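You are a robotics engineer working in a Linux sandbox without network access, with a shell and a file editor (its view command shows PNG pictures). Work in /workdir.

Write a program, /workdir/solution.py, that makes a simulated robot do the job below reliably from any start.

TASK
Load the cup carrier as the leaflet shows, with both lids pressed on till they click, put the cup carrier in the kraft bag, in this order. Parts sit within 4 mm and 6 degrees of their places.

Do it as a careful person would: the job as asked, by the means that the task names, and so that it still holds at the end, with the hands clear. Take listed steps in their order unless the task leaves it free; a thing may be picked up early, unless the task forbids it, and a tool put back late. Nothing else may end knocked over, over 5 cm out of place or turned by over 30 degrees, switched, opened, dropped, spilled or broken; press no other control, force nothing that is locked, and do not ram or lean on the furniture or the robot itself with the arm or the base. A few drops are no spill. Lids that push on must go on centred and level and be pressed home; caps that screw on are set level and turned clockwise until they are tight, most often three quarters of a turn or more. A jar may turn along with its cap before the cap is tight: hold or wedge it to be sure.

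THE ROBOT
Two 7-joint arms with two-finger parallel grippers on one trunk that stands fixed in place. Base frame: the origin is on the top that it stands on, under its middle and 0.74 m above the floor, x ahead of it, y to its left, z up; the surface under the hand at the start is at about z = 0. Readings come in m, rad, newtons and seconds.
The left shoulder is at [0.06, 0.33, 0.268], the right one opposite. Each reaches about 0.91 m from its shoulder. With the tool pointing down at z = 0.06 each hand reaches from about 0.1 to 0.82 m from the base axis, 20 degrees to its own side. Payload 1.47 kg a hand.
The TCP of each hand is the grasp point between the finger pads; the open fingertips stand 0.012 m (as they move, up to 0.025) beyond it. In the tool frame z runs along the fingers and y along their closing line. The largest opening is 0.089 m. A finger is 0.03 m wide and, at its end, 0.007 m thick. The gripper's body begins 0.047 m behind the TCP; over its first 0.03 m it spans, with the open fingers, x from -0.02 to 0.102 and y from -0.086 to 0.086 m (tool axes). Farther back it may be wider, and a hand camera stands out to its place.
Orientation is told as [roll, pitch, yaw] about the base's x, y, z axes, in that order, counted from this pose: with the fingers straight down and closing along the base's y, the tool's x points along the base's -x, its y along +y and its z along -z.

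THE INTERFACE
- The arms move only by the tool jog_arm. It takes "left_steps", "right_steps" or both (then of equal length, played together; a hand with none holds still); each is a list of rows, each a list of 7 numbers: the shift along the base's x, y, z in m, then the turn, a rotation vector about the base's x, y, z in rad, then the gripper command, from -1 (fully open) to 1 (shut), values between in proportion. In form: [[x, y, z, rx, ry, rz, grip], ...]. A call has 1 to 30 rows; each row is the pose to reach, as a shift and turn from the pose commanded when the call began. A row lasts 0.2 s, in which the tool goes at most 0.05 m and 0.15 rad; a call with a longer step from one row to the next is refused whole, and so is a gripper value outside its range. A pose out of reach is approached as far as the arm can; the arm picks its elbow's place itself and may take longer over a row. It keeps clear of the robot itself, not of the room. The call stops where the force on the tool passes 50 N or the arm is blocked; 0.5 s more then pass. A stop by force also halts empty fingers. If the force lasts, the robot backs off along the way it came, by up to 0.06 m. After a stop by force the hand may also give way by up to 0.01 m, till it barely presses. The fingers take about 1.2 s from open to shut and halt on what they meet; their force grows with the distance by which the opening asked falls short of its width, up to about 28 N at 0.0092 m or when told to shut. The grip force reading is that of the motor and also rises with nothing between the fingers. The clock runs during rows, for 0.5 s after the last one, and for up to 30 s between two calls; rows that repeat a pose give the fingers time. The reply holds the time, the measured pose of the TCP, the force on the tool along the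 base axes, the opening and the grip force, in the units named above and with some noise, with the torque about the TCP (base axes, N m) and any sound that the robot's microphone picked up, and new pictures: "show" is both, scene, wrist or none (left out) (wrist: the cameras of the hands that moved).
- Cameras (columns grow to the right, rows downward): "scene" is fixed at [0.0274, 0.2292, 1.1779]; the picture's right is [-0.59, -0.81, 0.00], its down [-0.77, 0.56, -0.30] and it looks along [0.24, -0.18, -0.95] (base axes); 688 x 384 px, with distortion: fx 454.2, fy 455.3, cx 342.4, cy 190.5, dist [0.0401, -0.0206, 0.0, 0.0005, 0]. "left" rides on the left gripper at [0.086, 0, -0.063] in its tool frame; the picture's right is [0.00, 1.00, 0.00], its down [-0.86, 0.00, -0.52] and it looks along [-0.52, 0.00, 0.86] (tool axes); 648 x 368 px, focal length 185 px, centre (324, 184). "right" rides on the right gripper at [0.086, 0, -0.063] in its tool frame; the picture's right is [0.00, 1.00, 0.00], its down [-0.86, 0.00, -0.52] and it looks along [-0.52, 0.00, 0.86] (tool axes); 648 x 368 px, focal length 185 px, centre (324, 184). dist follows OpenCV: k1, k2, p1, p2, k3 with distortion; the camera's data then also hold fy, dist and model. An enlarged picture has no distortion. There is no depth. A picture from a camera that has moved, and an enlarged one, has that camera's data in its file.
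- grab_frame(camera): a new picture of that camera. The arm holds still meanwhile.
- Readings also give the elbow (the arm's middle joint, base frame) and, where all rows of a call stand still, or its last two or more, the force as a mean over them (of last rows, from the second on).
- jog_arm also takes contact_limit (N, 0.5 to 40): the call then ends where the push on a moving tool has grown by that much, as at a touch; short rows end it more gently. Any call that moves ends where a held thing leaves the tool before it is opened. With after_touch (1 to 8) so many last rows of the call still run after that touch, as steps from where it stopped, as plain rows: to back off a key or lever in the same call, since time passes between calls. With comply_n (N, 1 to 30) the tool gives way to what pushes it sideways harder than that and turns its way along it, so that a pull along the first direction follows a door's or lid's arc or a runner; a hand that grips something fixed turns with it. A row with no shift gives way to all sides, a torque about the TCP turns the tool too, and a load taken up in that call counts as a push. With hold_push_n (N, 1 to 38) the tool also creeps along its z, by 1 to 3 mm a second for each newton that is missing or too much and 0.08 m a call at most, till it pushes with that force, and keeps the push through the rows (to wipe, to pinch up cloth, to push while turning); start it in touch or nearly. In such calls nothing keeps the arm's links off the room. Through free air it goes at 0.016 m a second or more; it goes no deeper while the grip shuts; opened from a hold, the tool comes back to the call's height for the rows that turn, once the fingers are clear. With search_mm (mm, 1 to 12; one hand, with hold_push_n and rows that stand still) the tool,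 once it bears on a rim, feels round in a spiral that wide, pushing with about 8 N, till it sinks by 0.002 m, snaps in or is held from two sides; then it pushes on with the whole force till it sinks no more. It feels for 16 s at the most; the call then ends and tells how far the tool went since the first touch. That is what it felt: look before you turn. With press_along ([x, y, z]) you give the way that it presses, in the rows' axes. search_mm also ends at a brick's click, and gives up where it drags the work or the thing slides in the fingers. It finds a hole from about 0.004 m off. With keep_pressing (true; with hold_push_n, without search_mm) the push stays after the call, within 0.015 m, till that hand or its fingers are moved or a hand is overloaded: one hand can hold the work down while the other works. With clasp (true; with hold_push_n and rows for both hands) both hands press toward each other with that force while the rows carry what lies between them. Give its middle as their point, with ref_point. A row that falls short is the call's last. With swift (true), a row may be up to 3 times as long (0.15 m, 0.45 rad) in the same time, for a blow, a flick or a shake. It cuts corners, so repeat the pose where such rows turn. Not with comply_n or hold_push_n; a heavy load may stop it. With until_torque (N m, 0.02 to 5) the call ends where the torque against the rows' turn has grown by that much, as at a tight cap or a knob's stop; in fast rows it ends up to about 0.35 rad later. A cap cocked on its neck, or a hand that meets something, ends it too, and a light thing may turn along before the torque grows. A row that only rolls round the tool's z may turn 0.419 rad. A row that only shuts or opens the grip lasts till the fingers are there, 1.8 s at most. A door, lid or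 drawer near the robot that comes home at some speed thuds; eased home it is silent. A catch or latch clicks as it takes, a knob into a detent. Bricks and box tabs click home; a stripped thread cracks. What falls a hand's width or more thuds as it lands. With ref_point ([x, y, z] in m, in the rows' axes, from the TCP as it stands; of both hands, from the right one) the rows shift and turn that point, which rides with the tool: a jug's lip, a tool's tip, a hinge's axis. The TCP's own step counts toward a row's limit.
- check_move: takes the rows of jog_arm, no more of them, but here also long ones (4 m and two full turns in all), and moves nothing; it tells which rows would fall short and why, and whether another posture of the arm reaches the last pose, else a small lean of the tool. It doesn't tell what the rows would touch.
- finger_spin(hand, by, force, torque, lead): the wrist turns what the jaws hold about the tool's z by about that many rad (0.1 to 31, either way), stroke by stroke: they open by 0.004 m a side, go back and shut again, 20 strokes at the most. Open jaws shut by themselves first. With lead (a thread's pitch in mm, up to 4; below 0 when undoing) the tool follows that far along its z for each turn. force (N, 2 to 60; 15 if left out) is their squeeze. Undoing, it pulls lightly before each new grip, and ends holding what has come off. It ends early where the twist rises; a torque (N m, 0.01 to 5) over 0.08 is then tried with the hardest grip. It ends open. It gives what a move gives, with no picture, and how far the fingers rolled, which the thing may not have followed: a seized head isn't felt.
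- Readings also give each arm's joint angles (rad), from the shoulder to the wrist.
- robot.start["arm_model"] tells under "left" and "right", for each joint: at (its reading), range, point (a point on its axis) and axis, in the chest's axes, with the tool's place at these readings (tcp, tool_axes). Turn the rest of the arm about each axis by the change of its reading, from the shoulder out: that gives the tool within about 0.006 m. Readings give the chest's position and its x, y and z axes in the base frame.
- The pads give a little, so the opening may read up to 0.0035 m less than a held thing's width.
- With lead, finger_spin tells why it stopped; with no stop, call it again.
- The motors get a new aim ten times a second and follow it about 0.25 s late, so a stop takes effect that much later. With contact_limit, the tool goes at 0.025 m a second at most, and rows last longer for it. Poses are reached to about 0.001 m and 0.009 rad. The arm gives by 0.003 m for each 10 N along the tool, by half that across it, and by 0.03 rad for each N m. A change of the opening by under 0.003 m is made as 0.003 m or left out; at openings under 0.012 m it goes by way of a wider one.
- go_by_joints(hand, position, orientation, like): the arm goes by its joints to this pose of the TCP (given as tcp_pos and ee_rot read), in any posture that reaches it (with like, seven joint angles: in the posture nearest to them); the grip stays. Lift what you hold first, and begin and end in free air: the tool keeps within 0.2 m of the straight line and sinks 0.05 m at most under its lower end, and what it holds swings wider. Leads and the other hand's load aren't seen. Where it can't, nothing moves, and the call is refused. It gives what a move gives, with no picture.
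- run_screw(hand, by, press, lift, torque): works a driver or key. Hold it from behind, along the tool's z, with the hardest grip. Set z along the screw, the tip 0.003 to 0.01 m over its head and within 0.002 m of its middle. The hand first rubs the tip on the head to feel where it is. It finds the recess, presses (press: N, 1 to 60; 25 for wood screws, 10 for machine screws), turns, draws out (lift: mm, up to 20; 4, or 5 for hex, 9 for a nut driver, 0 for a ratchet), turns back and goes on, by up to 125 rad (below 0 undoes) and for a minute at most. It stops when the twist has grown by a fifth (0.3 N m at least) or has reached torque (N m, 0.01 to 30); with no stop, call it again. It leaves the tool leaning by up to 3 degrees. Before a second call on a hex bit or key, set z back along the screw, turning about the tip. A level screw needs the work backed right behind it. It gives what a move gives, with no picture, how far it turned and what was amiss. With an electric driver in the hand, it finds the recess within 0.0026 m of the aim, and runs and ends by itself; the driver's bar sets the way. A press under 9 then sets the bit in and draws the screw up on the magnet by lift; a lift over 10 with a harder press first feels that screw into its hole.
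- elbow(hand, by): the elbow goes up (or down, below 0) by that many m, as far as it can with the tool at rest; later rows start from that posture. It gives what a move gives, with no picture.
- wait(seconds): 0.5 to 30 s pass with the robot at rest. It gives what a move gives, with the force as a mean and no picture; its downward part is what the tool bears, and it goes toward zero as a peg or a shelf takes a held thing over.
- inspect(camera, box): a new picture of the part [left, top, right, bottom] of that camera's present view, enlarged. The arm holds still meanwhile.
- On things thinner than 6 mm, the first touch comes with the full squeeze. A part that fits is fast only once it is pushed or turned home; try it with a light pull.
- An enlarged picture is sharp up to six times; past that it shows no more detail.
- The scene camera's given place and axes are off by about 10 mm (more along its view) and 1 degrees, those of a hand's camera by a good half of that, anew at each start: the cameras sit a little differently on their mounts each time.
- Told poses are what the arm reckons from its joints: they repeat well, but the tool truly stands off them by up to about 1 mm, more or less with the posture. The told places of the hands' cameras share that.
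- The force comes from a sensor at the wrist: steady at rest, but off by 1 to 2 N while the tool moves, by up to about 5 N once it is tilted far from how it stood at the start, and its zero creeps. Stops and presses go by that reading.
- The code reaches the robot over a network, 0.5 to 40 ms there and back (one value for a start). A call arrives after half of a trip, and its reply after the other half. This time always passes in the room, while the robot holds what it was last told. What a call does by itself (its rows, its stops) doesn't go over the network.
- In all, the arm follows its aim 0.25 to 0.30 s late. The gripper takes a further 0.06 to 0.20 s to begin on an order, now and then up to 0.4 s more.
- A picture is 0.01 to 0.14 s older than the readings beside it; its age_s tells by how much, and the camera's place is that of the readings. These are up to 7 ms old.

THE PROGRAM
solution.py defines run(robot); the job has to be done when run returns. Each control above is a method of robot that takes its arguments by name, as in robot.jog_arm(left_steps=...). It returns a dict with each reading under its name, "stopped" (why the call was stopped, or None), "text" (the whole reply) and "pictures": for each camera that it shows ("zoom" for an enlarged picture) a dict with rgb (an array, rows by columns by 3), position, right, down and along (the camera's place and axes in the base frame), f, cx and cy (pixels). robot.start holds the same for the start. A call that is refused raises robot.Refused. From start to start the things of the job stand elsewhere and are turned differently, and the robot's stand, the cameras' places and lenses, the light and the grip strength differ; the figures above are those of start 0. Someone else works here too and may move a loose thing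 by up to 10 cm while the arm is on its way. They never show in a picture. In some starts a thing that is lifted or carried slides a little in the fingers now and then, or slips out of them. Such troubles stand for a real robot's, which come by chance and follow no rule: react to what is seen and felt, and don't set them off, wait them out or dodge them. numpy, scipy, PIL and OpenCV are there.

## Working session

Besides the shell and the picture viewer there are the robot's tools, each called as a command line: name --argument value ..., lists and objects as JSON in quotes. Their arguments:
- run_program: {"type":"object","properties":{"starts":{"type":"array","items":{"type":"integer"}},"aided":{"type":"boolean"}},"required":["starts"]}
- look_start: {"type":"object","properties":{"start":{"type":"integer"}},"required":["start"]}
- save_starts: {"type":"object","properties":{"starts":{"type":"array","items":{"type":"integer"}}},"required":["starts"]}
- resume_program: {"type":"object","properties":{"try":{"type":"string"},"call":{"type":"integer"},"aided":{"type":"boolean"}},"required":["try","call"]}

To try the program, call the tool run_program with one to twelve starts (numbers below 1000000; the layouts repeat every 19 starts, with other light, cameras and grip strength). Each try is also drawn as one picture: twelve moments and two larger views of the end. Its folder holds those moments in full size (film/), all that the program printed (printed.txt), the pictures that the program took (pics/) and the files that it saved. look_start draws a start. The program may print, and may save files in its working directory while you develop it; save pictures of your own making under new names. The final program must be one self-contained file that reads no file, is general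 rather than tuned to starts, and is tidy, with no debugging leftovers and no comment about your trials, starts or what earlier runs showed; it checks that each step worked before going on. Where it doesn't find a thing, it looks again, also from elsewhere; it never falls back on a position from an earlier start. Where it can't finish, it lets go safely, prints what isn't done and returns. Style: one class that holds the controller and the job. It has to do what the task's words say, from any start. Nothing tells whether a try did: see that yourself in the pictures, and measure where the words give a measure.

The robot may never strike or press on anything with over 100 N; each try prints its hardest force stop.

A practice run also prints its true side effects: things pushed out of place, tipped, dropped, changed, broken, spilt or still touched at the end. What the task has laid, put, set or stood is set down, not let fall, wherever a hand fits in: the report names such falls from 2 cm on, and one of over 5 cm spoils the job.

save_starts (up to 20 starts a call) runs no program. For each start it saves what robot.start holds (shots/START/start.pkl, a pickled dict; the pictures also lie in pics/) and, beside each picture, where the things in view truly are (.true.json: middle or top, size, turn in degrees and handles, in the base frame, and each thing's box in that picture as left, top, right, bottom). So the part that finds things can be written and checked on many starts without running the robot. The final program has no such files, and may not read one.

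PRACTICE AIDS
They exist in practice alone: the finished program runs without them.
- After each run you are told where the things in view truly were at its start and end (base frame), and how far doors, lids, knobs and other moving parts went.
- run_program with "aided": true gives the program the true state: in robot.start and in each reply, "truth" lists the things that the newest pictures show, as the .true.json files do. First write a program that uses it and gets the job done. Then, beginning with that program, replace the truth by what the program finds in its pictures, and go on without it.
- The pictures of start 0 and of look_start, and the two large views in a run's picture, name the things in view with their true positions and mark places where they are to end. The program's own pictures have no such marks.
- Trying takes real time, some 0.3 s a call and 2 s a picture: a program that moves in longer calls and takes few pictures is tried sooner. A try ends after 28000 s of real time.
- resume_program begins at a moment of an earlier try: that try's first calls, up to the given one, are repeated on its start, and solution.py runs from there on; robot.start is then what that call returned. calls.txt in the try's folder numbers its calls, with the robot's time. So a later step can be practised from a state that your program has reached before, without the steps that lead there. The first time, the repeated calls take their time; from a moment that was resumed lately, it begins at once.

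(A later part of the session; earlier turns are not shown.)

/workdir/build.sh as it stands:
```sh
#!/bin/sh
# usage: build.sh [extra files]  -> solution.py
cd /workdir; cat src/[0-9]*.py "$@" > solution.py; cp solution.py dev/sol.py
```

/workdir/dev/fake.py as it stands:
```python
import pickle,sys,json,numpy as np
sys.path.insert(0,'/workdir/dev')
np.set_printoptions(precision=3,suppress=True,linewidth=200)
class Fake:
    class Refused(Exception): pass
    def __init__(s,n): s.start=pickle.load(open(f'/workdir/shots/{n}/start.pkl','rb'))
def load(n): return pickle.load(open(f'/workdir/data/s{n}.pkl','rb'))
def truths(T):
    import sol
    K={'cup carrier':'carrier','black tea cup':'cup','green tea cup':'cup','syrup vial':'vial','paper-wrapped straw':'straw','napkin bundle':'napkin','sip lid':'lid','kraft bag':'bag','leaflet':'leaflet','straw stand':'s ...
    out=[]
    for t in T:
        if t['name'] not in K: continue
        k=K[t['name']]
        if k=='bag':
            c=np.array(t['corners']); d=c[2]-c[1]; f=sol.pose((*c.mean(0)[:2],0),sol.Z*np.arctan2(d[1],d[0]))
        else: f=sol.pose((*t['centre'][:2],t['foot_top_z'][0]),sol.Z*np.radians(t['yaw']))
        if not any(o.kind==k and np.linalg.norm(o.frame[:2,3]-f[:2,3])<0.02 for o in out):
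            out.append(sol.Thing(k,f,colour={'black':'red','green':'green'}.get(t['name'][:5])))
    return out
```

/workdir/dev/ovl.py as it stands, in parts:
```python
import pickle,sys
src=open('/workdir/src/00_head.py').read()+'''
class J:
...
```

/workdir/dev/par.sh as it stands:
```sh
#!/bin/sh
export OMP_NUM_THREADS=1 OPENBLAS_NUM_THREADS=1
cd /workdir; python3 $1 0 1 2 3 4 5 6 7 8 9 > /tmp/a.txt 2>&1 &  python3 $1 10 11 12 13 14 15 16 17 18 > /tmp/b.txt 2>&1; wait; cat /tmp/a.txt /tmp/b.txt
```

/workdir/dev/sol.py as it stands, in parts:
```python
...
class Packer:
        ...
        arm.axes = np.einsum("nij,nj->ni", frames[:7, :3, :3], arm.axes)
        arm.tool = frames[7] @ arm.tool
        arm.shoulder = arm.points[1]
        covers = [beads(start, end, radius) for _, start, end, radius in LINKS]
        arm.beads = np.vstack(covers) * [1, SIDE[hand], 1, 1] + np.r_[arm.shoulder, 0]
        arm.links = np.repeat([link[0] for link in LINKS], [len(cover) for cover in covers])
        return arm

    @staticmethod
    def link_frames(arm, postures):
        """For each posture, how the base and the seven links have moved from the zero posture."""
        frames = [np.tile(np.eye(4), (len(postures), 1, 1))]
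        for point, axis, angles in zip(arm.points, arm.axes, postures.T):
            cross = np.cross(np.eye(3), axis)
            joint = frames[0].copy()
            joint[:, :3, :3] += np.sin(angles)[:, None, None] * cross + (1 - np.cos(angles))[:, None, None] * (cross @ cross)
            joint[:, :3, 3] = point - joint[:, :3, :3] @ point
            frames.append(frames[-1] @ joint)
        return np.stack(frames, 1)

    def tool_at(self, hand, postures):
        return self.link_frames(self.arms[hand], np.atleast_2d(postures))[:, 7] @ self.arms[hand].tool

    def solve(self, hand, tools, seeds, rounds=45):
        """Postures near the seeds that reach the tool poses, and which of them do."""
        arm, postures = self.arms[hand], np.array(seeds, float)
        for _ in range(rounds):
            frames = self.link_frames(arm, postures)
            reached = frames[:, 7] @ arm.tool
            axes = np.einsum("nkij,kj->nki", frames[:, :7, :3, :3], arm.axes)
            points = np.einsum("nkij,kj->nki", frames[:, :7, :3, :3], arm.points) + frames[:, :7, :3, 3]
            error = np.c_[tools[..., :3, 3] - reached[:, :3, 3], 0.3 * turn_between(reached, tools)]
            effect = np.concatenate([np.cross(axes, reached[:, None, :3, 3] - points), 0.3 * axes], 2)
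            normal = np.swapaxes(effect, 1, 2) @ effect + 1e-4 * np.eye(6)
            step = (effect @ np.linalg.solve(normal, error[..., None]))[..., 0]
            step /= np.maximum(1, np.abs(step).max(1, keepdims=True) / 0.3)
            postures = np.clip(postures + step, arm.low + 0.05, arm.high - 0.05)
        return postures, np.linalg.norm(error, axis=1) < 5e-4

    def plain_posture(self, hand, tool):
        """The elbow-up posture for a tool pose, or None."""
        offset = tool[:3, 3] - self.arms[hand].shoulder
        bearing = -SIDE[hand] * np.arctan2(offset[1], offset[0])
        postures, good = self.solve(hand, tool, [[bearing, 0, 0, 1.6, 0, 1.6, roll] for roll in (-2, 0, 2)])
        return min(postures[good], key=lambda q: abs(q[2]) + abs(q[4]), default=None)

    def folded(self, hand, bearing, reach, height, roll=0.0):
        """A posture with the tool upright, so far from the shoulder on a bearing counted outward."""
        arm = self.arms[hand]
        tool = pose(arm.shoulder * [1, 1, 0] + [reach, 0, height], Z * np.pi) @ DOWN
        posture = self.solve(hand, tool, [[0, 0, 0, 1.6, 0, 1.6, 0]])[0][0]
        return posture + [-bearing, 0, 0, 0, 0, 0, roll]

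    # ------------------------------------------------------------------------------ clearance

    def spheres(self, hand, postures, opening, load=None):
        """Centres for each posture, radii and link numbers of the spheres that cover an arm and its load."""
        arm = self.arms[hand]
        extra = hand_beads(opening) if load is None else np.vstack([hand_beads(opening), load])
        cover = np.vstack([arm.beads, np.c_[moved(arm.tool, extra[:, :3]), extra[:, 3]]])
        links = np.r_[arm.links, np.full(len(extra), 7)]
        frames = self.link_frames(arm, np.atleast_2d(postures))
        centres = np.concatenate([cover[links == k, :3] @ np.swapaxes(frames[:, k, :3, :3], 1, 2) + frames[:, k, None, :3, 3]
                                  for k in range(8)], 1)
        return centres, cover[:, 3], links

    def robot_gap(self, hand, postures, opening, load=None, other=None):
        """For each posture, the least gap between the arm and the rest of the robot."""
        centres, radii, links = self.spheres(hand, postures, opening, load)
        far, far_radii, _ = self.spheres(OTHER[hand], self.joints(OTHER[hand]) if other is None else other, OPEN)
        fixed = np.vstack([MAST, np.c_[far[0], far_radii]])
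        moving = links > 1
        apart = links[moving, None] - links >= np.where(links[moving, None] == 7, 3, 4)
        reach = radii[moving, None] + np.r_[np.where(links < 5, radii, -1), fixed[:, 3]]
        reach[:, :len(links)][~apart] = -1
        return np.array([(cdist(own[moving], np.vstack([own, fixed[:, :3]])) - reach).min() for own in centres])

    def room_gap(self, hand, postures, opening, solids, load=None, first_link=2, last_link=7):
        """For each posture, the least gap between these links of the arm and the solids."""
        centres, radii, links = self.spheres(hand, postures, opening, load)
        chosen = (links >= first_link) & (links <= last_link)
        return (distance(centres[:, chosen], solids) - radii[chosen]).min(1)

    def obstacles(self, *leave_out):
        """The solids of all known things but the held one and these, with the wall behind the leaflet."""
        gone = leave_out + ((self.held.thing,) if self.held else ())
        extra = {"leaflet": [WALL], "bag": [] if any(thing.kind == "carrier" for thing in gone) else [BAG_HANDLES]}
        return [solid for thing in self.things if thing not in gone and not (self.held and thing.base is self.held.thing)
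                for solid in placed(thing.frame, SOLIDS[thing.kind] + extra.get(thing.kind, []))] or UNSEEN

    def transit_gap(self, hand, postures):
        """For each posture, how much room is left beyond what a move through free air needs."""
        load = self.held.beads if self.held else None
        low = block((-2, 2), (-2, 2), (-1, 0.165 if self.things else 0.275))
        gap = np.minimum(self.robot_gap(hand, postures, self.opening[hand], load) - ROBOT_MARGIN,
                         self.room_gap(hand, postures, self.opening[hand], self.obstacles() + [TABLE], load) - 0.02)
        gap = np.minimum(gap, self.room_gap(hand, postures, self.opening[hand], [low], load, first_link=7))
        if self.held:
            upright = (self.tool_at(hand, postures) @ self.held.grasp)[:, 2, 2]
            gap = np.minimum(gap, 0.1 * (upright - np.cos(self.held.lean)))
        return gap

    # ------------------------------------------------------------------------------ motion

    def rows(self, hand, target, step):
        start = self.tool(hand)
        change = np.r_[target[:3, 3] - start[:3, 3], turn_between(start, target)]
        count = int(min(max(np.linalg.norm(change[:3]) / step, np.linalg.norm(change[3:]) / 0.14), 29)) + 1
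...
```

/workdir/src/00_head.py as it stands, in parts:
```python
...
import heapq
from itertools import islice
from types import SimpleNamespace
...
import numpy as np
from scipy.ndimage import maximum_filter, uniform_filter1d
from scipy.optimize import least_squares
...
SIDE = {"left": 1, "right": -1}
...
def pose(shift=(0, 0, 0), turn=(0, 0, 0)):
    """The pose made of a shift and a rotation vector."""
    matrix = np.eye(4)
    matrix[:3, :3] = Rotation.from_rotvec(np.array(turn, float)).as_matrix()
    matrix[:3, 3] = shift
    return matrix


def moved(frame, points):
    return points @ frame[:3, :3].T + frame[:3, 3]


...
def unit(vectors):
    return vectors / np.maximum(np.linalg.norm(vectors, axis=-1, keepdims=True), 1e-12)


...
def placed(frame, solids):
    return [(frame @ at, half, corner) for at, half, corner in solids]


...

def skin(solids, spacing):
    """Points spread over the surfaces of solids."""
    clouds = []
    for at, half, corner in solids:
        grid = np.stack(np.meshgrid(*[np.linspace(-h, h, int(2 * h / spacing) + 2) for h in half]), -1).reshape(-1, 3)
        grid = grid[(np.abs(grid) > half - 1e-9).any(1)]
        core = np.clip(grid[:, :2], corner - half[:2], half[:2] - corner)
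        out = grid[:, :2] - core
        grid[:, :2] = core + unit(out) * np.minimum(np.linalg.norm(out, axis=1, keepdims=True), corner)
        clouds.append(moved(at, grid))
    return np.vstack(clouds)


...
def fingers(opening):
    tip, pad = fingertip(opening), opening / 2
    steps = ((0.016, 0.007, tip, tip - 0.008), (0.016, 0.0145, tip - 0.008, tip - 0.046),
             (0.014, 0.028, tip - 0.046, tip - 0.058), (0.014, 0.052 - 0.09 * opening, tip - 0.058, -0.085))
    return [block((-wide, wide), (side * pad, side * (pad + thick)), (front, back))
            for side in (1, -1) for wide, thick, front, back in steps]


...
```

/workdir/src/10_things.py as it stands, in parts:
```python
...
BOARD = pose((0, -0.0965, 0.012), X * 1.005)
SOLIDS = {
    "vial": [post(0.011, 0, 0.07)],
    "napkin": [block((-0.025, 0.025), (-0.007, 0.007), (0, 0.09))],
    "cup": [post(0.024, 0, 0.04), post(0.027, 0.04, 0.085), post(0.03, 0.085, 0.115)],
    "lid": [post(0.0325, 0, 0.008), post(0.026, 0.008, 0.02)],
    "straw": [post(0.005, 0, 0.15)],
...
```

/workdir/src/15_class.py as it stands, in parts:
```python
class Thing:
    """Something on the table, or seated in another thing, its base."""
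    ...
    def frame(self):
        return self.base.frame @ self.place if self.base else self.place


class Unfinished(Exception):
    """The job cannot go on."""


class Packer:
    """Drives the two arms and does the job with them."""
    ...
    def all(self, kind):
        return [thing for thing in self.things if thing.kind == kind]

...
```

View /tmp/o.png

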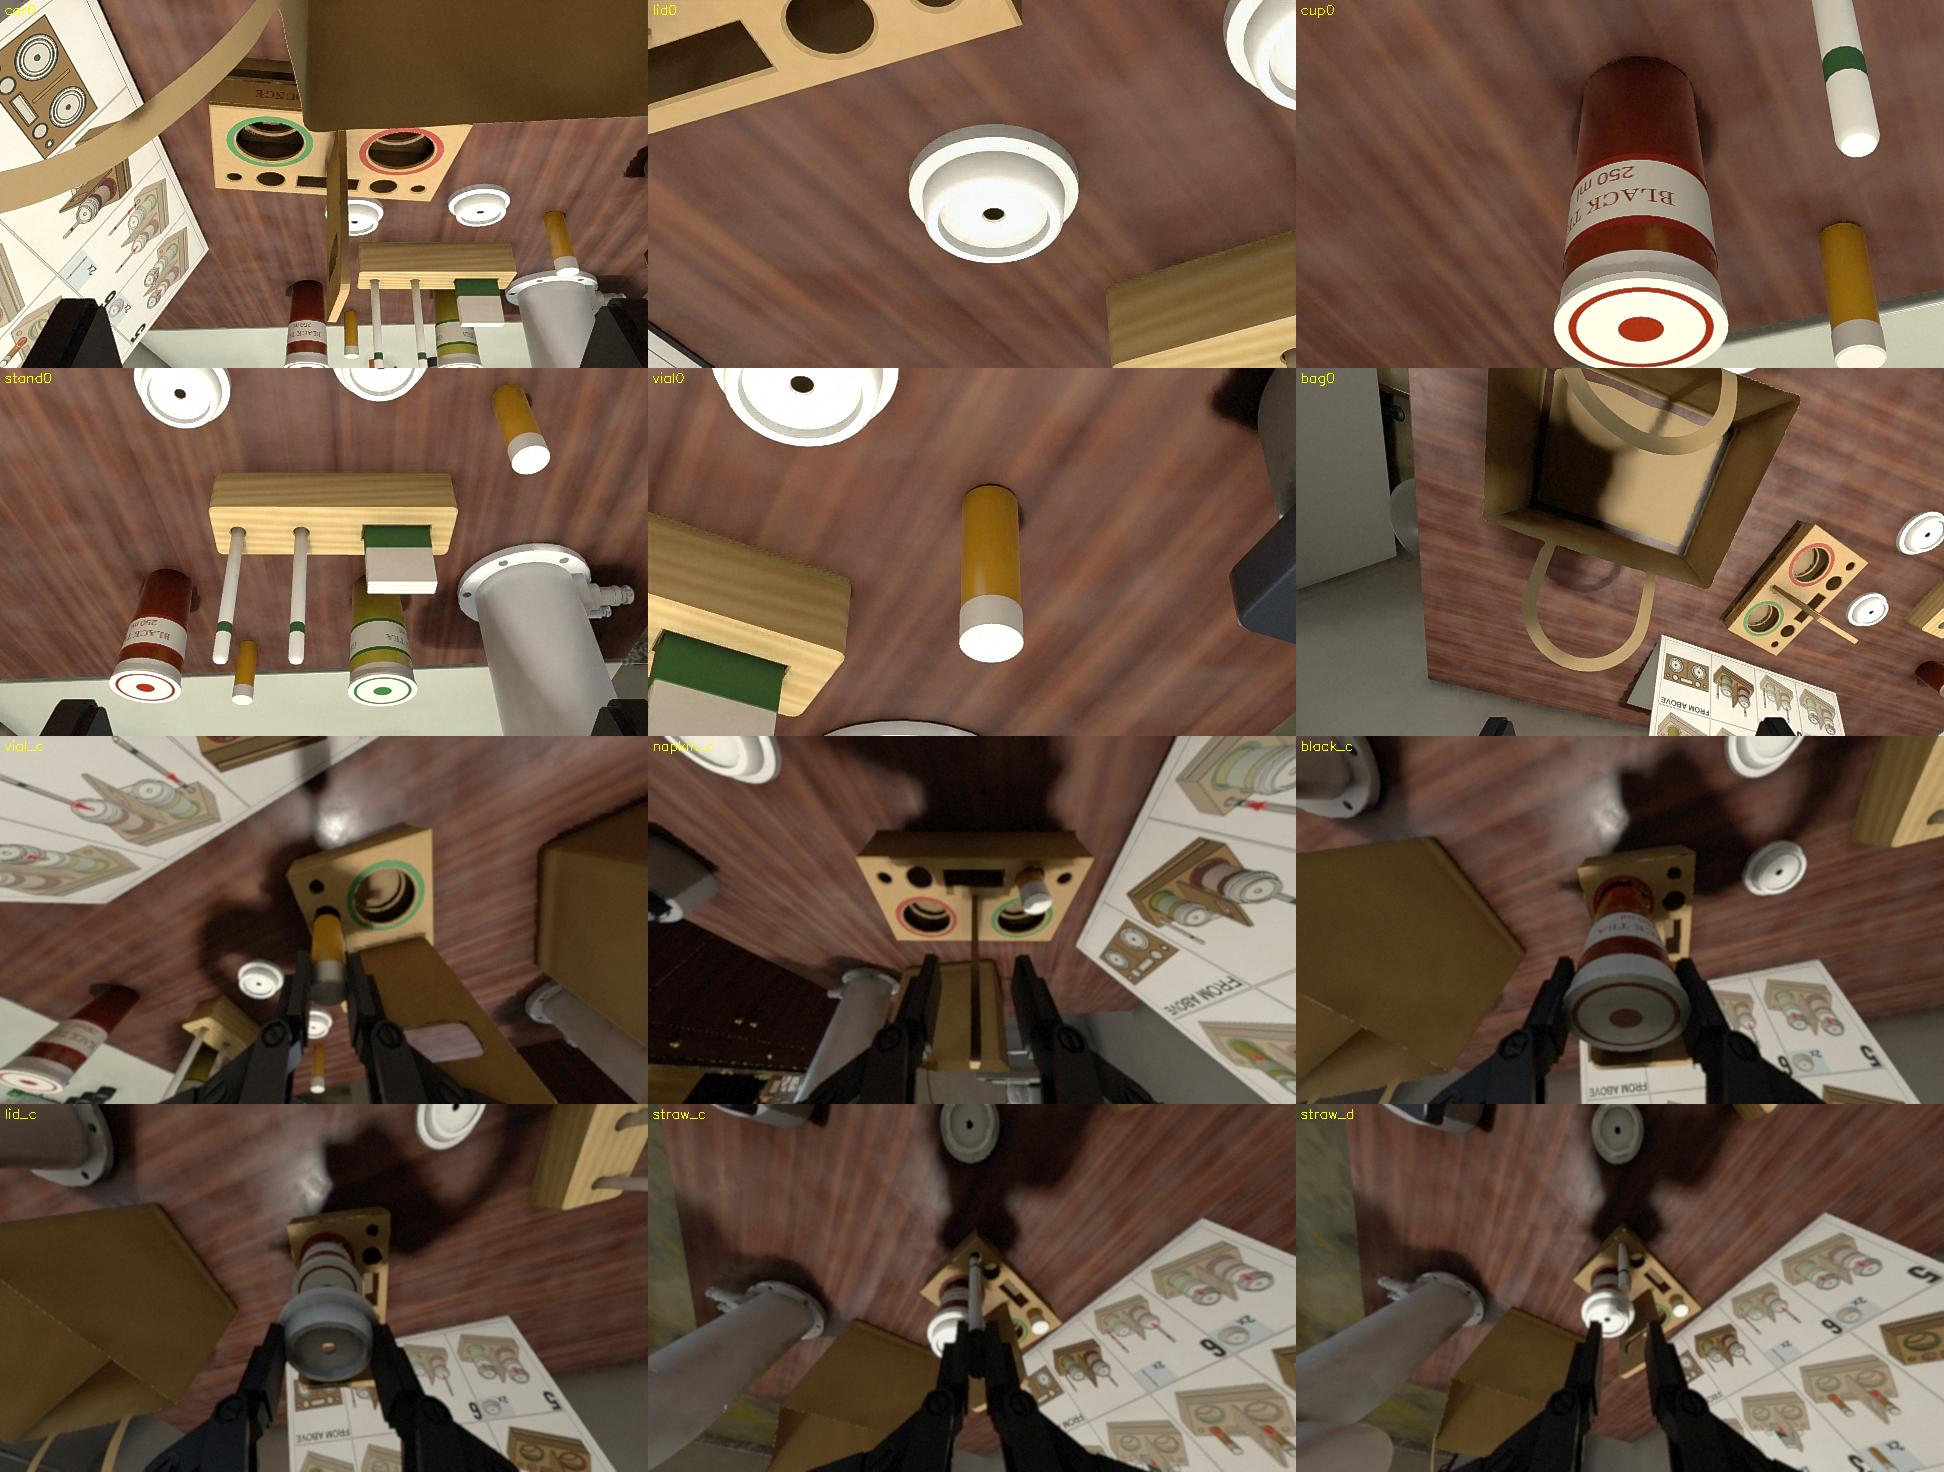

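```bash
cd /workdir && cat > src/12_edges.py <<'E'

# ---------------------------------------------------------------------------------- their edges

# An edge point has a place, a tangent, a direction in which its mix of colours (tone) rises, a
# direction from which it can be seen (none for the flank of a round body) and a weight for the
# opposite contrast, which an outline can have. Round things are drawn with their x toward the eye.
EDGE = np.dtype([(name, float, 3) for name in ("point", "tangent", "rise", "facing", "tone")] + [("flip", float)])
WHITE, KRAFT, AMBER = np.array([0, 0.4, 0.6]), np.array([0.4, 0.6, 0]), np.array([0, 1.5, -1.5])
RED = np.array([1, -1, 0])


def edge(point, tangent, rise, facing, tone, flip):
    edges = np.zeros(len(point), EDGE)
    for name, value in zip(EDGE.names, (point, tangent, rise, facing, tone, flip)):
        edges[name] = value
    return edges


def ring(radius, height, tone, centre=(0, 0), side=0, flip=0.0):
    """A level circle with more of the tone inside or above it: all of it, its near (1) or its far side (-1)."""
    angles = np.linspace(-1.3, 1.3, int(8 + radius * 400)) if side else np.arange(0, 1, 1 / int(12 + radius * 800)) * 2 * np.pi
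    out = np.c_[np.cos(angles), np.sin(angles), 0 * angles] * (side or 1)
    return edge(radius * out + (*centre, height), np.cross(Z, out), Z if side > 0 else -out, out if side > 0 else Z, tone, flip)


def flanks(low, high, tone, flip=0.5):
    """Both outlines of a round body between two (radius, height) pairs."""
    radius, height = np.linspace(low, high, int(3 + (high[1] - low[1]) * 200))[1:-1].T
    slope = (high[0] - low[0]) / (high[1] - low[1])
    return np.concatenate([edge(np.c_[0 * radius, side * radius, height], (0, side * slope, 1), -side * Y, 0, tone, flip) for side in (1, -1)])


def line(start, end, rise, facing, tone, flip=0.0, trim=0.003):
    along = unit(np.subtract(end, start))
    count = int(2 + 55 * np.linalg.norm(np.subtract(end, start)) ** 0.75)
    return edge(np.linspace(start + trim * along, end - trim * along, count), along, rise, facing, tone, flip)


def square(x, y, height, tone, centre=(0, 0), facing=(0, 1), flip=0.0, trim=0.003):
    """A level rectangle with more of the tone inside, seen from a mix of (outside, above)."""
    corners = np.array([(x, y, 0), (-x, y, 0), (-x, -y, 0), (x, -y, 0), (x, y, 0)]) + (*centre, height)
    return np.concatenate([line(start, end, -out, facing[0] * out + facing[1] * Z, tone, flip, trim)
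                           for start, end, out in zip(corners, corners[1:], (Y, -X, -Y, X))])


def uprights(x, y, low, high, tone, centre=(0, 0), flip=0.5):
    """The upright edges of a thin slab that lies along x, as seen on each of its two faces."""
    return np.concatenate([line(np.add((end * x, face * y, low), (*centre, 0)), np.add((end * x, face * y, high), (*centre, 0)),
                                -end * X, face * Y, tone, flip) for end in (1, -1) for face in (1, -1)])


def turned(frame, edges):
    edges = edges.copy()
    edges["point"] = moved(frame, edges["point"])
    for name in ("tangent", "rise", "facing"):
        edges[name] = edges[name] @ frame[:3, :3].T
    return edges


# The first list of each kind holds the edges that the search looks for, the second those that only sharpen the fit.
CURVES = {
    "vial": ([ring(0.011, 0.07, WHITE, flip=0.4)],
             [ring(0.011, 0.057, WHITE - AMBER, side=1), flanks((0.011, 0.057), (0.011, 0.07), WHITE),
              flanks((0.0105, 0), (0.0105, 0.057), AMBER, 0.2), ring(0.0105, 0, AMBER, side=1, flip=0.2)]),
    "cup": ([ring(0.03, 0.115, WHITE, flip=0.4), ring(0.025, 0.115, -WHITE), ring(0.0225, 0.115, WHITE), ring(0.008, 0.115, -WHITE)],
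            [ring(0.0285, 0.102, WHITE, side=1), ring(0.027, 0.085, -WHITE, side=1), ring(0.0255, 0.058, WHITE, side=1),
             flanks((0.0255, 0.058), (0.027, 0.085), WHITE), flanks((0.0225, 0), (0.0255, 0.058), -WHITE)]),
    "lid": ([ring(0.0325, 0.004, WHITE), ring(0.004, 0.015, -WHITE)],
            [ring(0.0325, 0, WHITE, side=1, flip=0.5), ring(0.0325, 0.008, WHITE, side=1, flip=0.3), ring(0.026, 0.02, WHITE, flip=0.5),
             ring(0.021, 0.02, -WHITE, side=-1, flip=0.5)]),
    "straw": ([ring(0.0045, 0.15, WHITE, flip=0.4)],
              [ring(0.005, 0.127, WHITE, side=1), ring(0.005, 0.119, -WHITE, side=1), flanks((0.005, 0.127), (0.005, 0.15), WHITE),
               flanks((0.005, 0), (0.005, 0.119), WHITE), ring(0.005, 0, WHITE, side=1, flip=0.4)]),
    "napkin": ([square(0.025, 0.007, 0.09, WHITE, flip=0.4, trim=0.002)],
               [square(0.025, 0.007, 0.056, WHITE, facing=(1, 0)), square(0.025, 0.007, 0.03, -WHITE, facing=(1, 0)),
                square(0.025, 0.007, 0, WHITE, facing=(1, 0), flip=0.4), uprights(0.025, 0.007, 0.056, 0.09, WHITE),
                uprights(0.025, 0.007, 0, 0.03, WHITE)]),
    "stand": ([square(0.095, 0.0275, 0.04, KRAFT, trim=0.008)],
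              [square(0.095, 0.0275, 0, AMBER, facing=(1, 0), trim=0.008)]),
    "carrier": ([square(0.097, 0.057, 0.05, KRAFT), square(0.027, 0.009, 0.05, -KRAFT, (0, 0.036))]
                + [ring(radius, 0.05, -KRAFT, (side * x, 0.036)) for x, radius in ((0.049, 0.012), (0.08, 0.006)) for side in (1, -1)]
                + [ring(0.027, 0.05, -KRAFT, (side * 0.0515, -0.0175)) for side in (1, -1)],
                [ring(0.0335, 0.05, -side * RED, (side * 0.0515, -0.0175)) for side in (1, -1)]
                + [square(0.003, 0.035, 0.177, KRAFT, (0, -0.014), flip=0.4, trim=0.01)[4:]]),
    "bag": ([square(0.079, 0.118, 0.003, AMBER / 2 + KRAFT / 2), square(0.0935, 0.136, 0.152, AMBER, flip=0.5, trim=0.01)],
            [square(0.09, 0.13, 0, AMBER, facing=(1, 0), trim=0.01)]),
    "leaflet": ([turned(BOARD, square(0.21, 0.1485, 0, WHITE, (0, 0.1485), trim=0.006))], []),
}
EDGES = {kind: np.concatenate(first + second) for kind, (first, second) in CURVES.items()}
E
python3 - <<'E'
import re
p='/workdir/src/15_class.py'; s=open(p).read()
s=s.replace('''class Unfinished(Exception):''','''class View:
    """A picture from a hand's camera, with the hand as it stood."""

    def __init__(self, hand, picture, tool, opening):
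        self.hand, self.tool, self.fingers = hand, tool, placed(tool, fingers(opening))
        axes = np.transpose([picture[name] for name in ("right", "down", "along")])
        self.told = pose(picture["position"], Rotation.from_matrix(axes).as_rotvec())
        self.focal, self.centre = picture["f"], np.array([picture["cx"], picture["cy"]]) - 0.5
        self.rgb = picture["rgb"]
        self.size = np.array(self.rgb.shape[1::-1])
        self.features = None


class Unfinished(Exception):''')
open(p,'w').write(s)
p='/workdir/src/00_head.py'; s=open(p).read()
s=s.replace('''def skin(solids''','''def hidden(points, eye, solids, grown):
    """Which points the solids, grown by so much, hide from the eye."""
    result = np.zeros(len(points), bool)
    for at, half, corner in solids:
        start, half = (eye - at[:3, 3]) @ at[:3, :3], np.maximum(half + grown, 3e-4)
        ray = (points - eye) @ at[:3, :3] + 1e-12
        cuts = np.sort([(half - start) / ray, (-half - start) / ray], 0)
        enter, leave = np.maximum(cuts[0].max(1), 0), np.minimum(cuts[1].min(1), 1)
        if corner and abs(corner + grown - half[0]) < 1e-6:
            nearest = np.clip(-ray[:, :2] @ start[:2] / (ray[:, :2] ** 2).sum(1), enter, leave)
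            leave[np.hypot(*(start + nearest[:, None] * ray)[:, :2].T) > half[0]] = -1
        result |= enter < leave
    return result


def skin(solids''')
s=s.replace("from scipy.ndimage import maximum_filter, uniform_filter1d","from scipy.ndimage import gaussian_filter1d, maximum_filter")
open(p,'w').write(s)
E
cat > src/50_see.py <<'E'

    # ------------------------------------------------------------------------------ cameras

    def camera(self, view):
        mount = self.mounts[view.hand]
        return view.told @ pose(mount[:3], mount[3:])

    def project(self, view, points):
        """Pixels and depths of points."""
        camera = self.camera(view)
        local = (points - camera[:3, 3]) @ camera[:3, :3]
        return view.focal * local[..., :2] / np.maximum(local[..., 2:], 1e-3) + view.centre, local[..., 2]

    def calibrate(self, hand, views):
        """Find how a camera truly sits on its hand: the rays to a feature in two pictures have to meet."""
        sift, matcher, pairs = cv2.SIFT_create(500, contrastThreshold=0.015, enable_precise_upscale=True), cv2.BFMatcher(), []
        for view in views:
            if view.features is None:
                grey = (255 * (cv2.cvtColor(view.rgb, cv2.COLOR_RGB2GRAY) / 255) ** 0.6).astype(np.uint8)
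                keys, codes = sift.detectAndCompute(grey, None)
                view.features = np.array([(*(key.pt - view.centre) / view.focal, 1) for key in keys]), codes
        for (i, one), (j, two) in combinations(enumerate(view.features for view in views), 2):
            if min(len(one[0]), len(two[0])) > 2:
                pairs += [(i, j, *one[0][best.queryIdx], *two[0][best.trainIdx])
                          for best, second in matcher.knnMatch(one[1], two[1], k=2) if best.distance < 0.72 * second.distance]
        pairs, told = np.array(pairs).reshape(-1, 8), np.array([view.told for view in views])
        pairs = pairs[np.abs(pairs[:, 2:4] - pairs[:, 5:7]).max(1) > 0.02]

        def misses(mount):
            one, two = (told @ pose(mount[:3], mount[3:]))[pairs[:, :2].T.astype(int)]
            rays = [np.einsum("nij,nj->ni", camera[:, :3, :3], ray) for camera, ray in ((one, pairs[:, 2:5]), (two, pairs[:, 5:]))]
            base, normal = two[:, :3, 3] - one[:, :3, 3], np.cross(*rays)
            lines = [np.einsum("nij,ni->nj", camera[:, :3, :2], np.cross(base, ray)) for camera, ray in zip((two, one), rays)]
            depth = (np.cross(base, rays[1]) * normal).sum(1) / (normal ** 2).sum(1)
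            return views[0].focal * (base * normal).sum(1) / np.linalg.norm(np.hstack(lines), axis=1), one[:, 2, 3] + depth * rays[0][:, 2]

        mount = np.zeros(6)
        miss, height = misses(mount)
        pairs = pairs[(np.abs(miss) < 20) & (height > -0.9) & (height < 0.28)]
        for scale in (5, 2, 1, 0.5):
            mount = least_squares(lambda mount: np.r_[misses(mount)[0], 40 * mount], mount, loss="cauchy", f_scale=scale, x_scale=0.01).x
        self.mounts[hand] = mount
        return np.count_nonzero(np.abs(misses(mount)[0]) < 1)

    # ------------------------------------------------------------------------------ measuring

    def edges_in(self, view, thing, frame, others):
        """The edges of a thing in this frame that a view can show, in the base frame, and their numbers."""
        eye = self.camera(view)[:3, 3]
        edges, local = EDGES[thing.kind].copy(), moved(np.linalg.inv(frame), eye)
        flank = ~edges["facing"].any(1)
        if flank.any() or thing.kind == "lid":
            points, tangents = edges["point"][flank], edges["tangent"][flank]
            sine = np.clip((points[:, 1] + tangents[:, 1] * (local[2] - points[:, 2])) / np.hypot(*local[:2]), -1, 1)
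            edges["point"][flank, :2] = points[:, 1:2] * np.c_[sine, np.sqrt(1 - sine ** 2)]
            edges["facing"][flank] = np.where(np.abs(sine) < 0.8, 1, -1)[:, None] * unit(local)
            edges = turned(pose(turn=Z * np.arctan2(local[1], local[0])), edges)
        edges = turned(frame, edges)
        pixels, depth = self.project(view, edges["point"])
        sight = unit(eye - edges["point"])
        numbers = np.flatnonzero((depth > 0.03) & (np.abs(pixels - view.size / 2) < view.size / 2 - 4).all(1)
                                 & ((sight * edges["facing"]).sum(1) > 0.1) & (np.abs((sight * edges["tangent"]).sum(1)) < 0.97))
        for solids, grown in ((placed(frame, SOLIDS[thing.kind]), -0.003), (others + view.fingers, 0.001)):
            if len(numbers):
                numbers = numbers[~hidden(edges["point"][numbers], eye, solids, grown)]
        return edges[numbers], numbers

    def match(self, view, edges, reach):
        """For each edge point, the nearest step in the picture across it.

        Gives how far off it is in pixels, its contrast from 0 to 1, and the pixels per m by which a
        shift of the point, along each base axis, moves it that way.
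        """
        pixels, depth = self.project(view, edges["point"])
        axes = self.camera(view)[:3, :3]
        effect = (view.focal * axes.T[:2] - (pixels - view.centre)[:, :, None] * axes.T[2]) / depth[:, None, None]
        across = unit(np.einsum("nij,nj->ni", effect, edges["tangent"]))[:, ::-1] * [1, -1]
        across *= np.sign(np.einsum("ni,nij,nj->n", across, effect, edges["rise"]))[:, None]
        span = max(reach * view.focal / depth.mean(), 1.5)
        step = max(span / 10, 0.6)
        offsets = step * np.arange(-int(span / step) - 5, int(span / step) + 6)
        grid = (pixels[:, None] + offsets[:, None] * across[:, None]).astype(np.float32)
        along = across[:, None, ::-1].astype(np.float32) * np.float32([1, -1])
        colours = np.mean([cv2.remap(view.rgb, grid + aside * along, None, cv2.INTER_LINEAR, borderMode=cv2.BORDER_REPLICATE)
                           for aside in (-1, 0, 1)], 0)
        slope = gaussian_filter1d(np.einsum("nkc,nc->nk", colours, edges["tone"]), 1.3, order=1) * 5 / (colours.mean((1, 2))[:, None] + 15)
        slope = np.maximum(slope, -slope * edges["flip"][:, None])
        before, middle, after = slope[:, :-2], slope[:, 1:-1], slope[:, 2:]
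        merit = np.tanh(2 * middle) * (middle >= before) * (middle > after) * np.exp(-0.7 * (offsets[1:-1] / span) ** 2)
        best = np.arange(len(edges)), merit.argmax(1)
        shift = 0.5 * (after - before)[best] / np.maximum((2 * middle - before - after)[best], 1e-9)
        found = merit[best] > 0
        return (offsets[1:-1][best[1]] + step * shift) * found, np.tanh(2 * middle[best]) * found, np.einsum("ni,nij->nj", across, effect)
E
./build.sh && sed -i 's/from itertools import islice/from itertools import combinations, islice/' src/00_head.py && ./build.sh && cat >> dev/fake.py <<'E'
def views(D,tags='ab'):
    import sol
    return [sol.View(e['hand'],e['pic'],e['tool'],sol.OPEN) for e in D['log'] if e['tag'] in tags]
E
cat > dev/c1.py <<'E'
import sys,time; sys.path.insert(0,'dev')
from fake import *; from sol import *
for n in map(int,sys.argv[1:]):
    t=time.time(); c=Packer(Fake(n)); V=views(load(n))
    for h in SIDE:
        W=[v for v in V if v.hand==h]
        k=c.calibrate(h,W[:10]); a=c.mounts[h]
        k2=c.calibrate(h,W)
        print(n,h,k,k2,np.round(a*1e3,1),np.round((c.mounts[h]-a)*1e3,1),round(time.time()-t,1))
    pickle.dump(c.mounts,open(f'data/m{n}.pkl','wb'))
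E
dev/par.sh dev/c1.py
```

```text
0 left 502 1134 [-0.  -4.6  5.3  2.1  1.2 -6.7] [-0.1  0.1 -0.7 -0.5  0.4 -0. ] 2.9
0 right 395 395 [-4.2  0.7  1.2 -3.6 -8.9  6.9] [0. 0. 0. 0. 0. 0.] 3.8
1 left 291 631 [ 2.6 -1.5 -1.3 -7.3  6.3 -0.9] [ 0.2 -0.3  1.2 -0.7 -1.6  2.2] 3.1
1 right 755 755 [ -0.8  -0.1  15.    6.6   7.7 -13.2] [0. 0. 0. 0. 0. 0.] 4.0
2 left 496 1212 [ 5.3  0.5 -3.9  7.3 -7.   4.2] [-0.5 -0.4 -0.7 -1.7  1.6 -1.7] 3.0
2 right 199 199 [-4.6  1.1 -2.6  0.9 -8.  -3. ] [0. 0. 0. 0. 0. 0.] 3.9
3 left 590 1840 [ 1.4 -3.3  1.6 -0.4  2.6 -1.8] [ 0.2  0.2  0.3  0.8 -1.1  1.6] 3.0
3 right 184 184 [ 1.6 -6.4  8.4 -9.3 -2.3  1.7] [0. 0. 0. 0. 0. 0.] 3.9
4 left 750 750 [-6.   0.5 -3.7  2.8  3.3 -5. ] [0. 0. 0. 0. 0. 0.] 2.0
4 right 513 513 [ 5.7 -4.6 -0.2 -5.4 -1.9  5.1] [0. 0. 0. 0. 0. 0.] 2.9
5 left 516 1046 [-3.7 -1.7  5.2  6.5  4.4 -9.2] [ 0.3  0.5 -0.2  0.8 -0.7 -0.2] 3.1
5 right 600 600 [-4.  -1.6  1.7  8.9 -7.2  1.5] [0. 0. 0. 0. 0. 0.] 4.0
6 left 515 1077 [-4.9  1.8  3.3 -1.6  1.4 -6.7] [ 0.4  0.9 -1.1  1.1 -0.4 -0.6] 3.0
6 right 371 371 [-1.7  1.6 -0.6  3.7  6.2  9.2] [0. 0. 0. 0. 0. 0.] 4.0
7 left 606 1196 [ 6.3  4.5 -2.9  2.1 -3.2 -4. ] [-0.4 -0.1 -0.3 -0.6  0.9  0. ] 3.0
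7 right 247 247 [-5.4  3.   2.2  2.9 -0.7 -3. ] [0. 0. 0. 0. 0. 0.] 3.8
8 left 301 666 [ 1.  -3.7 -5.4 -9.9  9.6 -7.6] [ 0.1  0.5 -0.5  0.3 -0.1 -0.1] 2.9
8 right 572 572 [ 0.9 -3.6  2.7  1.  -6.   0.8] [0. 0. 0. 0. 0. 0.] 3.7
9 left 508 1010 [ -2.5   5.   -3.7   4.3  -7.7 -11. ] [ 0.2  0.3 -0.2  0.4 -0.6  0.5] 2.4
9 right 720 720 [-1.3 -3.9  2.   0.3  1.  -5.4] [0. 0. 0. 0. 0. 0.] 3.0
10 left 483 1105 [ 3.7  0.2  9.9  9.9  8.  -3.2] [ 0.3  0.5  0.5  1.6 -2.   2.5] 2.9
10 right 381 381 [ 1.2 -5.5 -4.8  5.9 -4.5 -0.3] [0. 0. 0. 0. 0. 0.] 3.7
11 left 628 1426 [ 2.2  1.1 -1.7 -6.4  5.   7. ] [-0.5 -0.1 -0.3 -0.1  1.2 -0.8] 3.0
11 right 258 258 [ 1.7  3.8  3.9 -2.8 -3.5 -4.4] [0. 0. 0. 0. 0. 0.] 3.9
12 left 376 810 [-1.7  0.5 11.  -3.6 -6.3 -0.8] [-0.1 -0.  -0.   0.3  0.4 -0.4] 2.9
12 right 685 685 [ 1.3 -4.5  0.  15.1  4.1 -2.7] [0. 0. 0. 0. 0. 0.] 3.9
13 left 459 1058 [-5.3  0.3  3.3 -0.5 -2.9  4.8] [ 0.2  1.3 -0.3  3.1 -1.2  2. ] 3.0
13 right 314 314 [ -2.1   3.4 -12.5  -8.4   0.3   0.7] [0. 0. 0. 0. 0. 0.] 3.9
14 left 424 1104 [ 0.6  4.7 12.3 -0.7 -8.8 -6.3] [ 0.7  0.3  0.1  0.6 -2.8  3.3] 2.9
14 right 607 607 [ -1.2   2.6  -0.7 -10.4  -3.8   0.8] [0. 0. 0. 0. 0. 0.] 3.8
15 left 555 1287 [ -1.6   0.1 -10.7   5.9  -7.7 -11.2] [-0.6 -0.1 -1.4 -1.5  1.7 -0.7] 3.1
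15 right 338 338 [ 3.2 -3.6 -8.   3.   9.1 -1.7] [0. 0. 0. 0. 0. 0.] 4.0
16 left 488 1341 [-5.   3.1  8.7 -1.   1.6  0.6] [-0.5  0.6 -0.6  0.5  1.3  0. ] 3.1
16 right 217 217 [-0.3 -2.3  1.2 -1.2  0.3 -5. ] [0. 0. 0. 0. 0. 0.] 3.9
17 left 519 1026 [-3.2 -7.2 -2.   2.6 -2.1 -4.9] [-0.1  0.1  0.   0.4  0.1  0.5] 2.9
17 right 610 610 [  1.1   2.9 -12.9   8.    3.4   5. ] [0. 0. 0. 0. 0. 0.] 3.7
18 left 617 1213 [ 0.9  2.9 -5.  -4.4 -7.8 -3.9] [ 0.  -0.2 -0.  -0.5  0.1 -0.5] 2.9
18 right 536 536 [ 3.   2.9 12.   4.9  3.5 -9.2] [0. 0. 0. 0. 0. 0.] 3.8
```

```bash
cd /workdir && python3 - <<'E'
p='/workdir/src/50_see.py'; s=open(p).read()
a=s.index('    def edges_in('); b=s.index('    def match(')
s=s[:a]+'''    def edges_in(self, view, kind, frame, others):
        """The edges that a view can show of a thing in this frame, past the other solids."""
        eye = self.camera(view)[:3, 3]
        edges, local = EDGES[kind].copy(), moved(np.linalg.inv(frame), eye)
        if kind in ("vial", "cup", "lid", "straw"):
            flank = ~edges["facing"].any(1)
            points, tangents = edges["point"][flank], edges["tangent"][flank]
            sine = (points[:, 1] + tangents[:, 1] * (local[2] - points[:, 2])) / np.hypot(*local[:2])
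            edges["point"][flank, :2] = points[:, 1:2] * np.c_[sine, np.sqrt(np.maximum(1 - sine ** 2, 0))]
            edges["facing"][flank] = (np.abs(sine) < 0.8)[:, None] * unit(X + Z * local[2] / np.hypot(*local[:2]))
            edges = turned(pose(turn=Z * np.arctan2(local[1], local[0])), edges)
        pixels, depth = self.project(view, moved(frame, edges["point"]))
        sight = unit(local - edges["point"])
        edges = edges[(depth > 0.03) & (depth < 0.6) & (np.abs(pixels - view.size / 2) < view.size / 2 - 4).all(1)
                      & ((sight * edges["facing"]).sum(1) > 0.1) & (np.abs((sight * edges["tangent"]).sum(1)) < 0.97)]
        for solids, grown in ((placed(frame, SOLIDS[kind]), -0.003), (others + view.fingers, 0.001)):
            if len(edges):
                edges = edges[~hidden(moved(frame, edges["point"]), eye, solids, grown)]
        return edges

'''+s[b:]
s+='''
    @staticmethod
    def settle(effects, misses, weights, scale, leeway, offset):
        """The change that best removes the misses, outliers aside, within a leeway about an earlier value."""
        change, scale = np.zeros(len(leeway)), np.maximum(scale, 0.35)
        for ease in (3, 2, 1.4, 1, 1):
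            trust = weights / (1 + ((misses - effects @ change) / (ease * scale)) ** 2) ** 2 / (4 * scale) ** 2
            change = np.linalg.solve(effects.T * trust @ effects + np.diag(leeway ** -2.0), effects.T * trust @ misses - offset / leeway ** 2)
        return change

    def sightings(self, thing, views):
        """The views that show a thing, each with the edges that it shows."""
        others = [solid for other in self.things if other is not thing for solid in placed(other.frame, SOLIDS[other.kind])]
        return [(view, edges) for view in views for edges in [self.edges_in(view, thing.kind, thing.frame, others)] if len(edges) > 4]

    def evidence(self, frame, sightings, reach):
        """The points, misses, contrasts and effects of all edges seen of a thing in this frame."""
        parts = [(edges["point"], *self.match(view, edges, reach)) for view, own in sightings for edges in [turned(frame, own)]]
        return [np.concatenate(column) for column in zip(*parts)]

    def fit(self, thing, views, reach, leeway=STANDING, axes=np.eye(3)):
        """Move a thing to where the views show it, from at most reach away; gives how well they agree, 0 to 1.

        The leeway tells how freely it may shift along and turn about each of the axes.
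        """
        frame, total, sightings = thing.frame, np.zeros(6), self.sightings(thing, views)
        if sum(len(edges) for _, edges in sightings) < 15:
            return 0.0
        for reach in np.geomspace(reach, 0.0015, 3 + int(reach > 0.005) + int(reach > 0.015)):
            points, misses, contrasts, effects = self.evidence(frame, sightings, reach)
            pivot, density = points.mean(0), np.linalg.norm(effects, axis=1)
            effects = np.c_[effects @ axes, np.cross(points - pivot, effects) @ axes]
            change = self.settle(effects, misses, contrasts, 0.25 * reach * density, leeway, total)
            frame, total = pose(pivot + axes @ change[:3], axes @ change[3:]) @ pose(-pivot) @ frame, total + change
        thing.frame = frame
        return float(np.mean(contrasts * (np.abs(misses - effects @ change) < np.maximum(0.0012 * density, 0.8))))

    def refine_mount(self, hand, views):
        """Correct a camera's mount by the edges of the known things."""
        effects, misses, contrasts = [], [], []
        for thing in self.things:
            for view, edges in self.sightings(thing, [view for view in views if view.hand == hand and thing.kind not in ("bag", "leaflet")]):
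                points, miss, contrast, effect = self.evidence(thing.frame, [(view, edges)], 0.003)
                camera = self.camera(view)
                effects += list(-np.c_[effect @ camera[:3, :3], np.cross(points - camera[:3, 3], effect) @ camera[:3, :3]])
                misses, contrasts = misses + list(miss), contrasts + list(contrast)
        if effects:
            self.mounts[hand] += self.settle(np.array(effects), np.array(misses), np.array(contrasts), 0.6, np.repeat([0.001, 0.002], 3), 0)

    # ------------------------------------------------------------------------------ searching

    def slopes(self, views, corner, cells, cell, height, tone):
        """How a tone changes along x and y on a level grid, as a mean over the views."""
        sums, x, y = np.zeros((3, *cells), np.float32), *(corner[k] + cell * np.arange(cells[k], dtype=np.float32) for k in (0, 1))
        for view in views:
            camera = self.camera(view)
            lens = np.array([[view.focal, 0, view.centre[0]], [0, view.focal, view.centre[1]], Z])
            mapping = lens @ camera[:3, :3].T @ np.c_[cell * Y, cell * X, np.r_[corner, height] - camera[:3, 3]]
            plane = cv2.warpPerspective(cv2.cvtColor(view.rgb[:FINGER_ROW], cv2.COLOR_RGB2RGBA), mapping, tuple(cells[::-1]),
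                                        flags=cv2.INTER_LINEAR | cv2.WARP_INVERSE_MAP).astype(np.float32)
            mixed = cv2.GaussianBlur(cv2.transform(plane, np.array([[*tone, 0], [1 / 3, 1 / 3, 1 / 3, 0], [0, 0, 0, 1 / 255]])), (5, 5), 0.9)
            mixed, level, inside = cv2.split(mixed)
            slope = np.array([cv2.Sobel(mixed, -1, *order) for order in ((0, 1), (1, 0))]) / (level + 15)
            rise = np.float32(camera[2, 3] - height)
            span = np.sqrt((x[:, None] - np.float32(camera[0, 3])) ** 2 + (y - np.float32(camera[1, 3])) ** 2 + rise ** 2)
            ahead = np.add.outer(mapping[2, 1] * np.arange(cells[0]), mapping[2, 0] * np.arange(cells[1])) > 0.03 - mapping[2, 2]
            weight = (cv2.erode(inside, None) > 0.999) * ahead * rise / span * np.minimum(0.35 / span, 1) ** 2
            sums[:2] += slope * (weight / np.sqrt(1 + (slope ** 2).sum(0)))
            sums[2] += weight
        return sums[:2] / (sums[2] + 0.4)

    def candidates(self, kind, views, low, high, count):
        """The frames between two corners on the table where the views look most like such a thing."""
        edges = np.concatenate(CURVES[kind][0])
        size = np.linalg.norm(edges["point"][:, :2], axis=1).max()
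        cell = 0.002 if size < 0.05 else 0.003 if size < 0.13 else 0.006
        border, cells = int(size / cell) + 2, ((np.array(high) - low) / cell).astype(int)
        levels = [(round(point[2], 3), tuple(tone)) for point, tone in zip(edges["point"], edges["tone"])]
        fields = {level: self.slopes(views, np.subtract(low, border * cell), cells + 2 * border, cell, *level) for level in set(levels)}
        best, yaws = np.zeros((2, *cells), np.float32)
        for yaw in np.radians(np.arange(0, {"carrier": 360, "leaflet": 360, "stand": 180, "bag": 180}.get(kind, 1), 4)):
            score, shape = np.zeros(cells, np.float32), turned(pose(turn=Z * yaw), edges)
            for (i, j), rise, level in zip(np.rint(shape["point"][:, :2] / cell).astype(int) + border, unit(shape["rise"][:, :2]), levels):
                for slope, share in zip(fields[level], rise):
                    cv2.scaleAdd(slope[i:i + cells[0], j:j + cells[1]], share / len(edges), score, score)
            yaws[score > best] = yaw
            best = np.maximum(best, score)
        peaks = np.argwhere((best == maximum_filter(best, int(max(size, 0.02) / cell))) & (best > 0.02))
        peaks = sorted(peaks, key=lambda peak: -best[tuple(peak)])[:count]
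        self.dbg = [best[tuple(peak)] for peak in peaks]
        return [pose((*(low + cell * peak), 0), Z * yaws[tuple(peak)]) for peak in peaks]
'''
open(p,'w').write(s)
p='/workdir/src/15_class.py'; s=open(p).read()
s=s.replace('''        return self.base.frame @ self.place if self.base else self.place
''','''        return self.base.frame @ self.place if self.base else self.place

    @frame.setter
    def frame(self, frame):
        self.place = np.linalg.inv(self.base.frame) @ frame if self.base else frame
''')
open(p,'w').write(s)
p='/workdir/src/12_edges.py'; s=open(p).read()
s+='''STANDING = np.array([0.02, 0.02, 1e-6, 1e-6, 1e-6, 0.2])
FINGER_ROW = 242
'''
open(p,'w').write(s)
E
./build.sh; cat > dev/d1.py <<'E'
import sys,time; sys.path.insert(0,'dev')
from fake import *; from sol import *
cv2.setNumThreads(1)
for n in map(int,sys.argv[1:]):
    c=Packer(Fake(n)); D=load(n); V=views(D); T=truths(D['truth']); c.mounts=pickle.load(open(f'data/m{n}.pkl','rb'))
    for k in('leaflet','bag','carrier','stand','cup','lid','vial'):
        t=time.time()
        F=c.candidates(k,V,np.array([-0.15,-0.7]),np.array([0.7,0.85]),5); t1=time.time()-t; o=[]
        for f,s in zip(F,c.dbg):
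            th=Thing(k,f); q=c.fit(th,V,0.02 if k in('leaflet','bag') else 0.006)
            e=min(np.linalg.norm(th.frame[:2,3]-u.frame[:2,3]) for u in T if u.kind==k)
            o.append('%.2f/%.2f %s'%(s,q,'[%.1f]'%(e*1e3) if e<0.02 else '-'))
        print(n,k[:4],' | '.join(o),'%.1f %.1f'%(t1,time.time()-t),flush=True)
E
OMP_NUM_THREADS=1 python3 dev/d1.py 3 5
```

```text
3 leaf 0.43/0.50 [4.4] | 0.19/0.13 - | 0.16/0.10 - | 0.15/0.07 - | 0.15/0.08 - 1.9 2.0
3 bag 0.47/0.27 [1.3] | 0.14/0.03 - | 0.12/0.07 - | 0.12/0.07 - | 0.11/0.05 - 0.2 0.5
3 carr 0.72/0.60 [0.2] | 0.43/0.30 - | 0.31/0.16 - | 0.28/0.17 - | 0.16/0.09 - 1.2 1.6
3 stan 0.71/0.73 [0.2] | 0.41/0.17 - | 0.32/0.11 - | 0.24/0.12 - | 0.24/0.09 - 0.3 0.5
3 cup 0.53/0.55 [0.3] | 0.52/0.60 [0.1] | 0.08/0.09 - | 0.07/0.09 - | 0.06/0.07 - 0.7 0.9
3 lid 0.74/0.62 [0.9] | 0.71/0.52 [0.9] | 0.22/0.19 - | 0.19/0.13 - | 0.19/0.16 - 0.6 0.8
3 vial 0.81/0.61 [0.9] | 0.79/0.64 [1.2] | 0.41/0.11 - | 0.39/0.09 - | 0.30/0.15 - 0.3 0.5
5 leaf 0.47/0.57 [3.2] | 0.28/0.10 - | 0.23/0.21 - | 0.22/0.08 - | 0.16/0.07 - 1.6 1.8
5 bag 0.31/0.25 [1.3] | 0.16/0.14 - | 0.14/0.07 - | 0.14/0.03 - | 0.14/0.06 - 0.2 0.4
5 carr 0.68/0.62 [0.3] | 0.41/0.29 - | 0.32/0.15 - | 0.30/0.17 - | 0.14/0.12 - 1.1 1.4
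5 stan 0.72/0.64 [0.4] | 0.39/0.16 - | 0.35/0.14 - | 0.29/0.13 - | 0.27/0.09 - 0.3 0.4
5 cup 0.52/0.54 [0.8] | 0.46/0.51 [0.4] | 0.08/0.12 - | 0.07/0.09 - | 0.07/0.10 - 0.7 1.0
5 lid 0.74/0.57 [0.8] | 0.74/0.59 [0.8] | 0.20/0.08 - | 0.20/0.17 - | 0.18/0.16 - 0.7 0.9
5 vial 0.78/0.59 [1.0] | 0.74/0.51 [1.0] | 0.41/0.11 - | 0.37/0.12 - | 0.35/0.15 - 0.3 0.5
```

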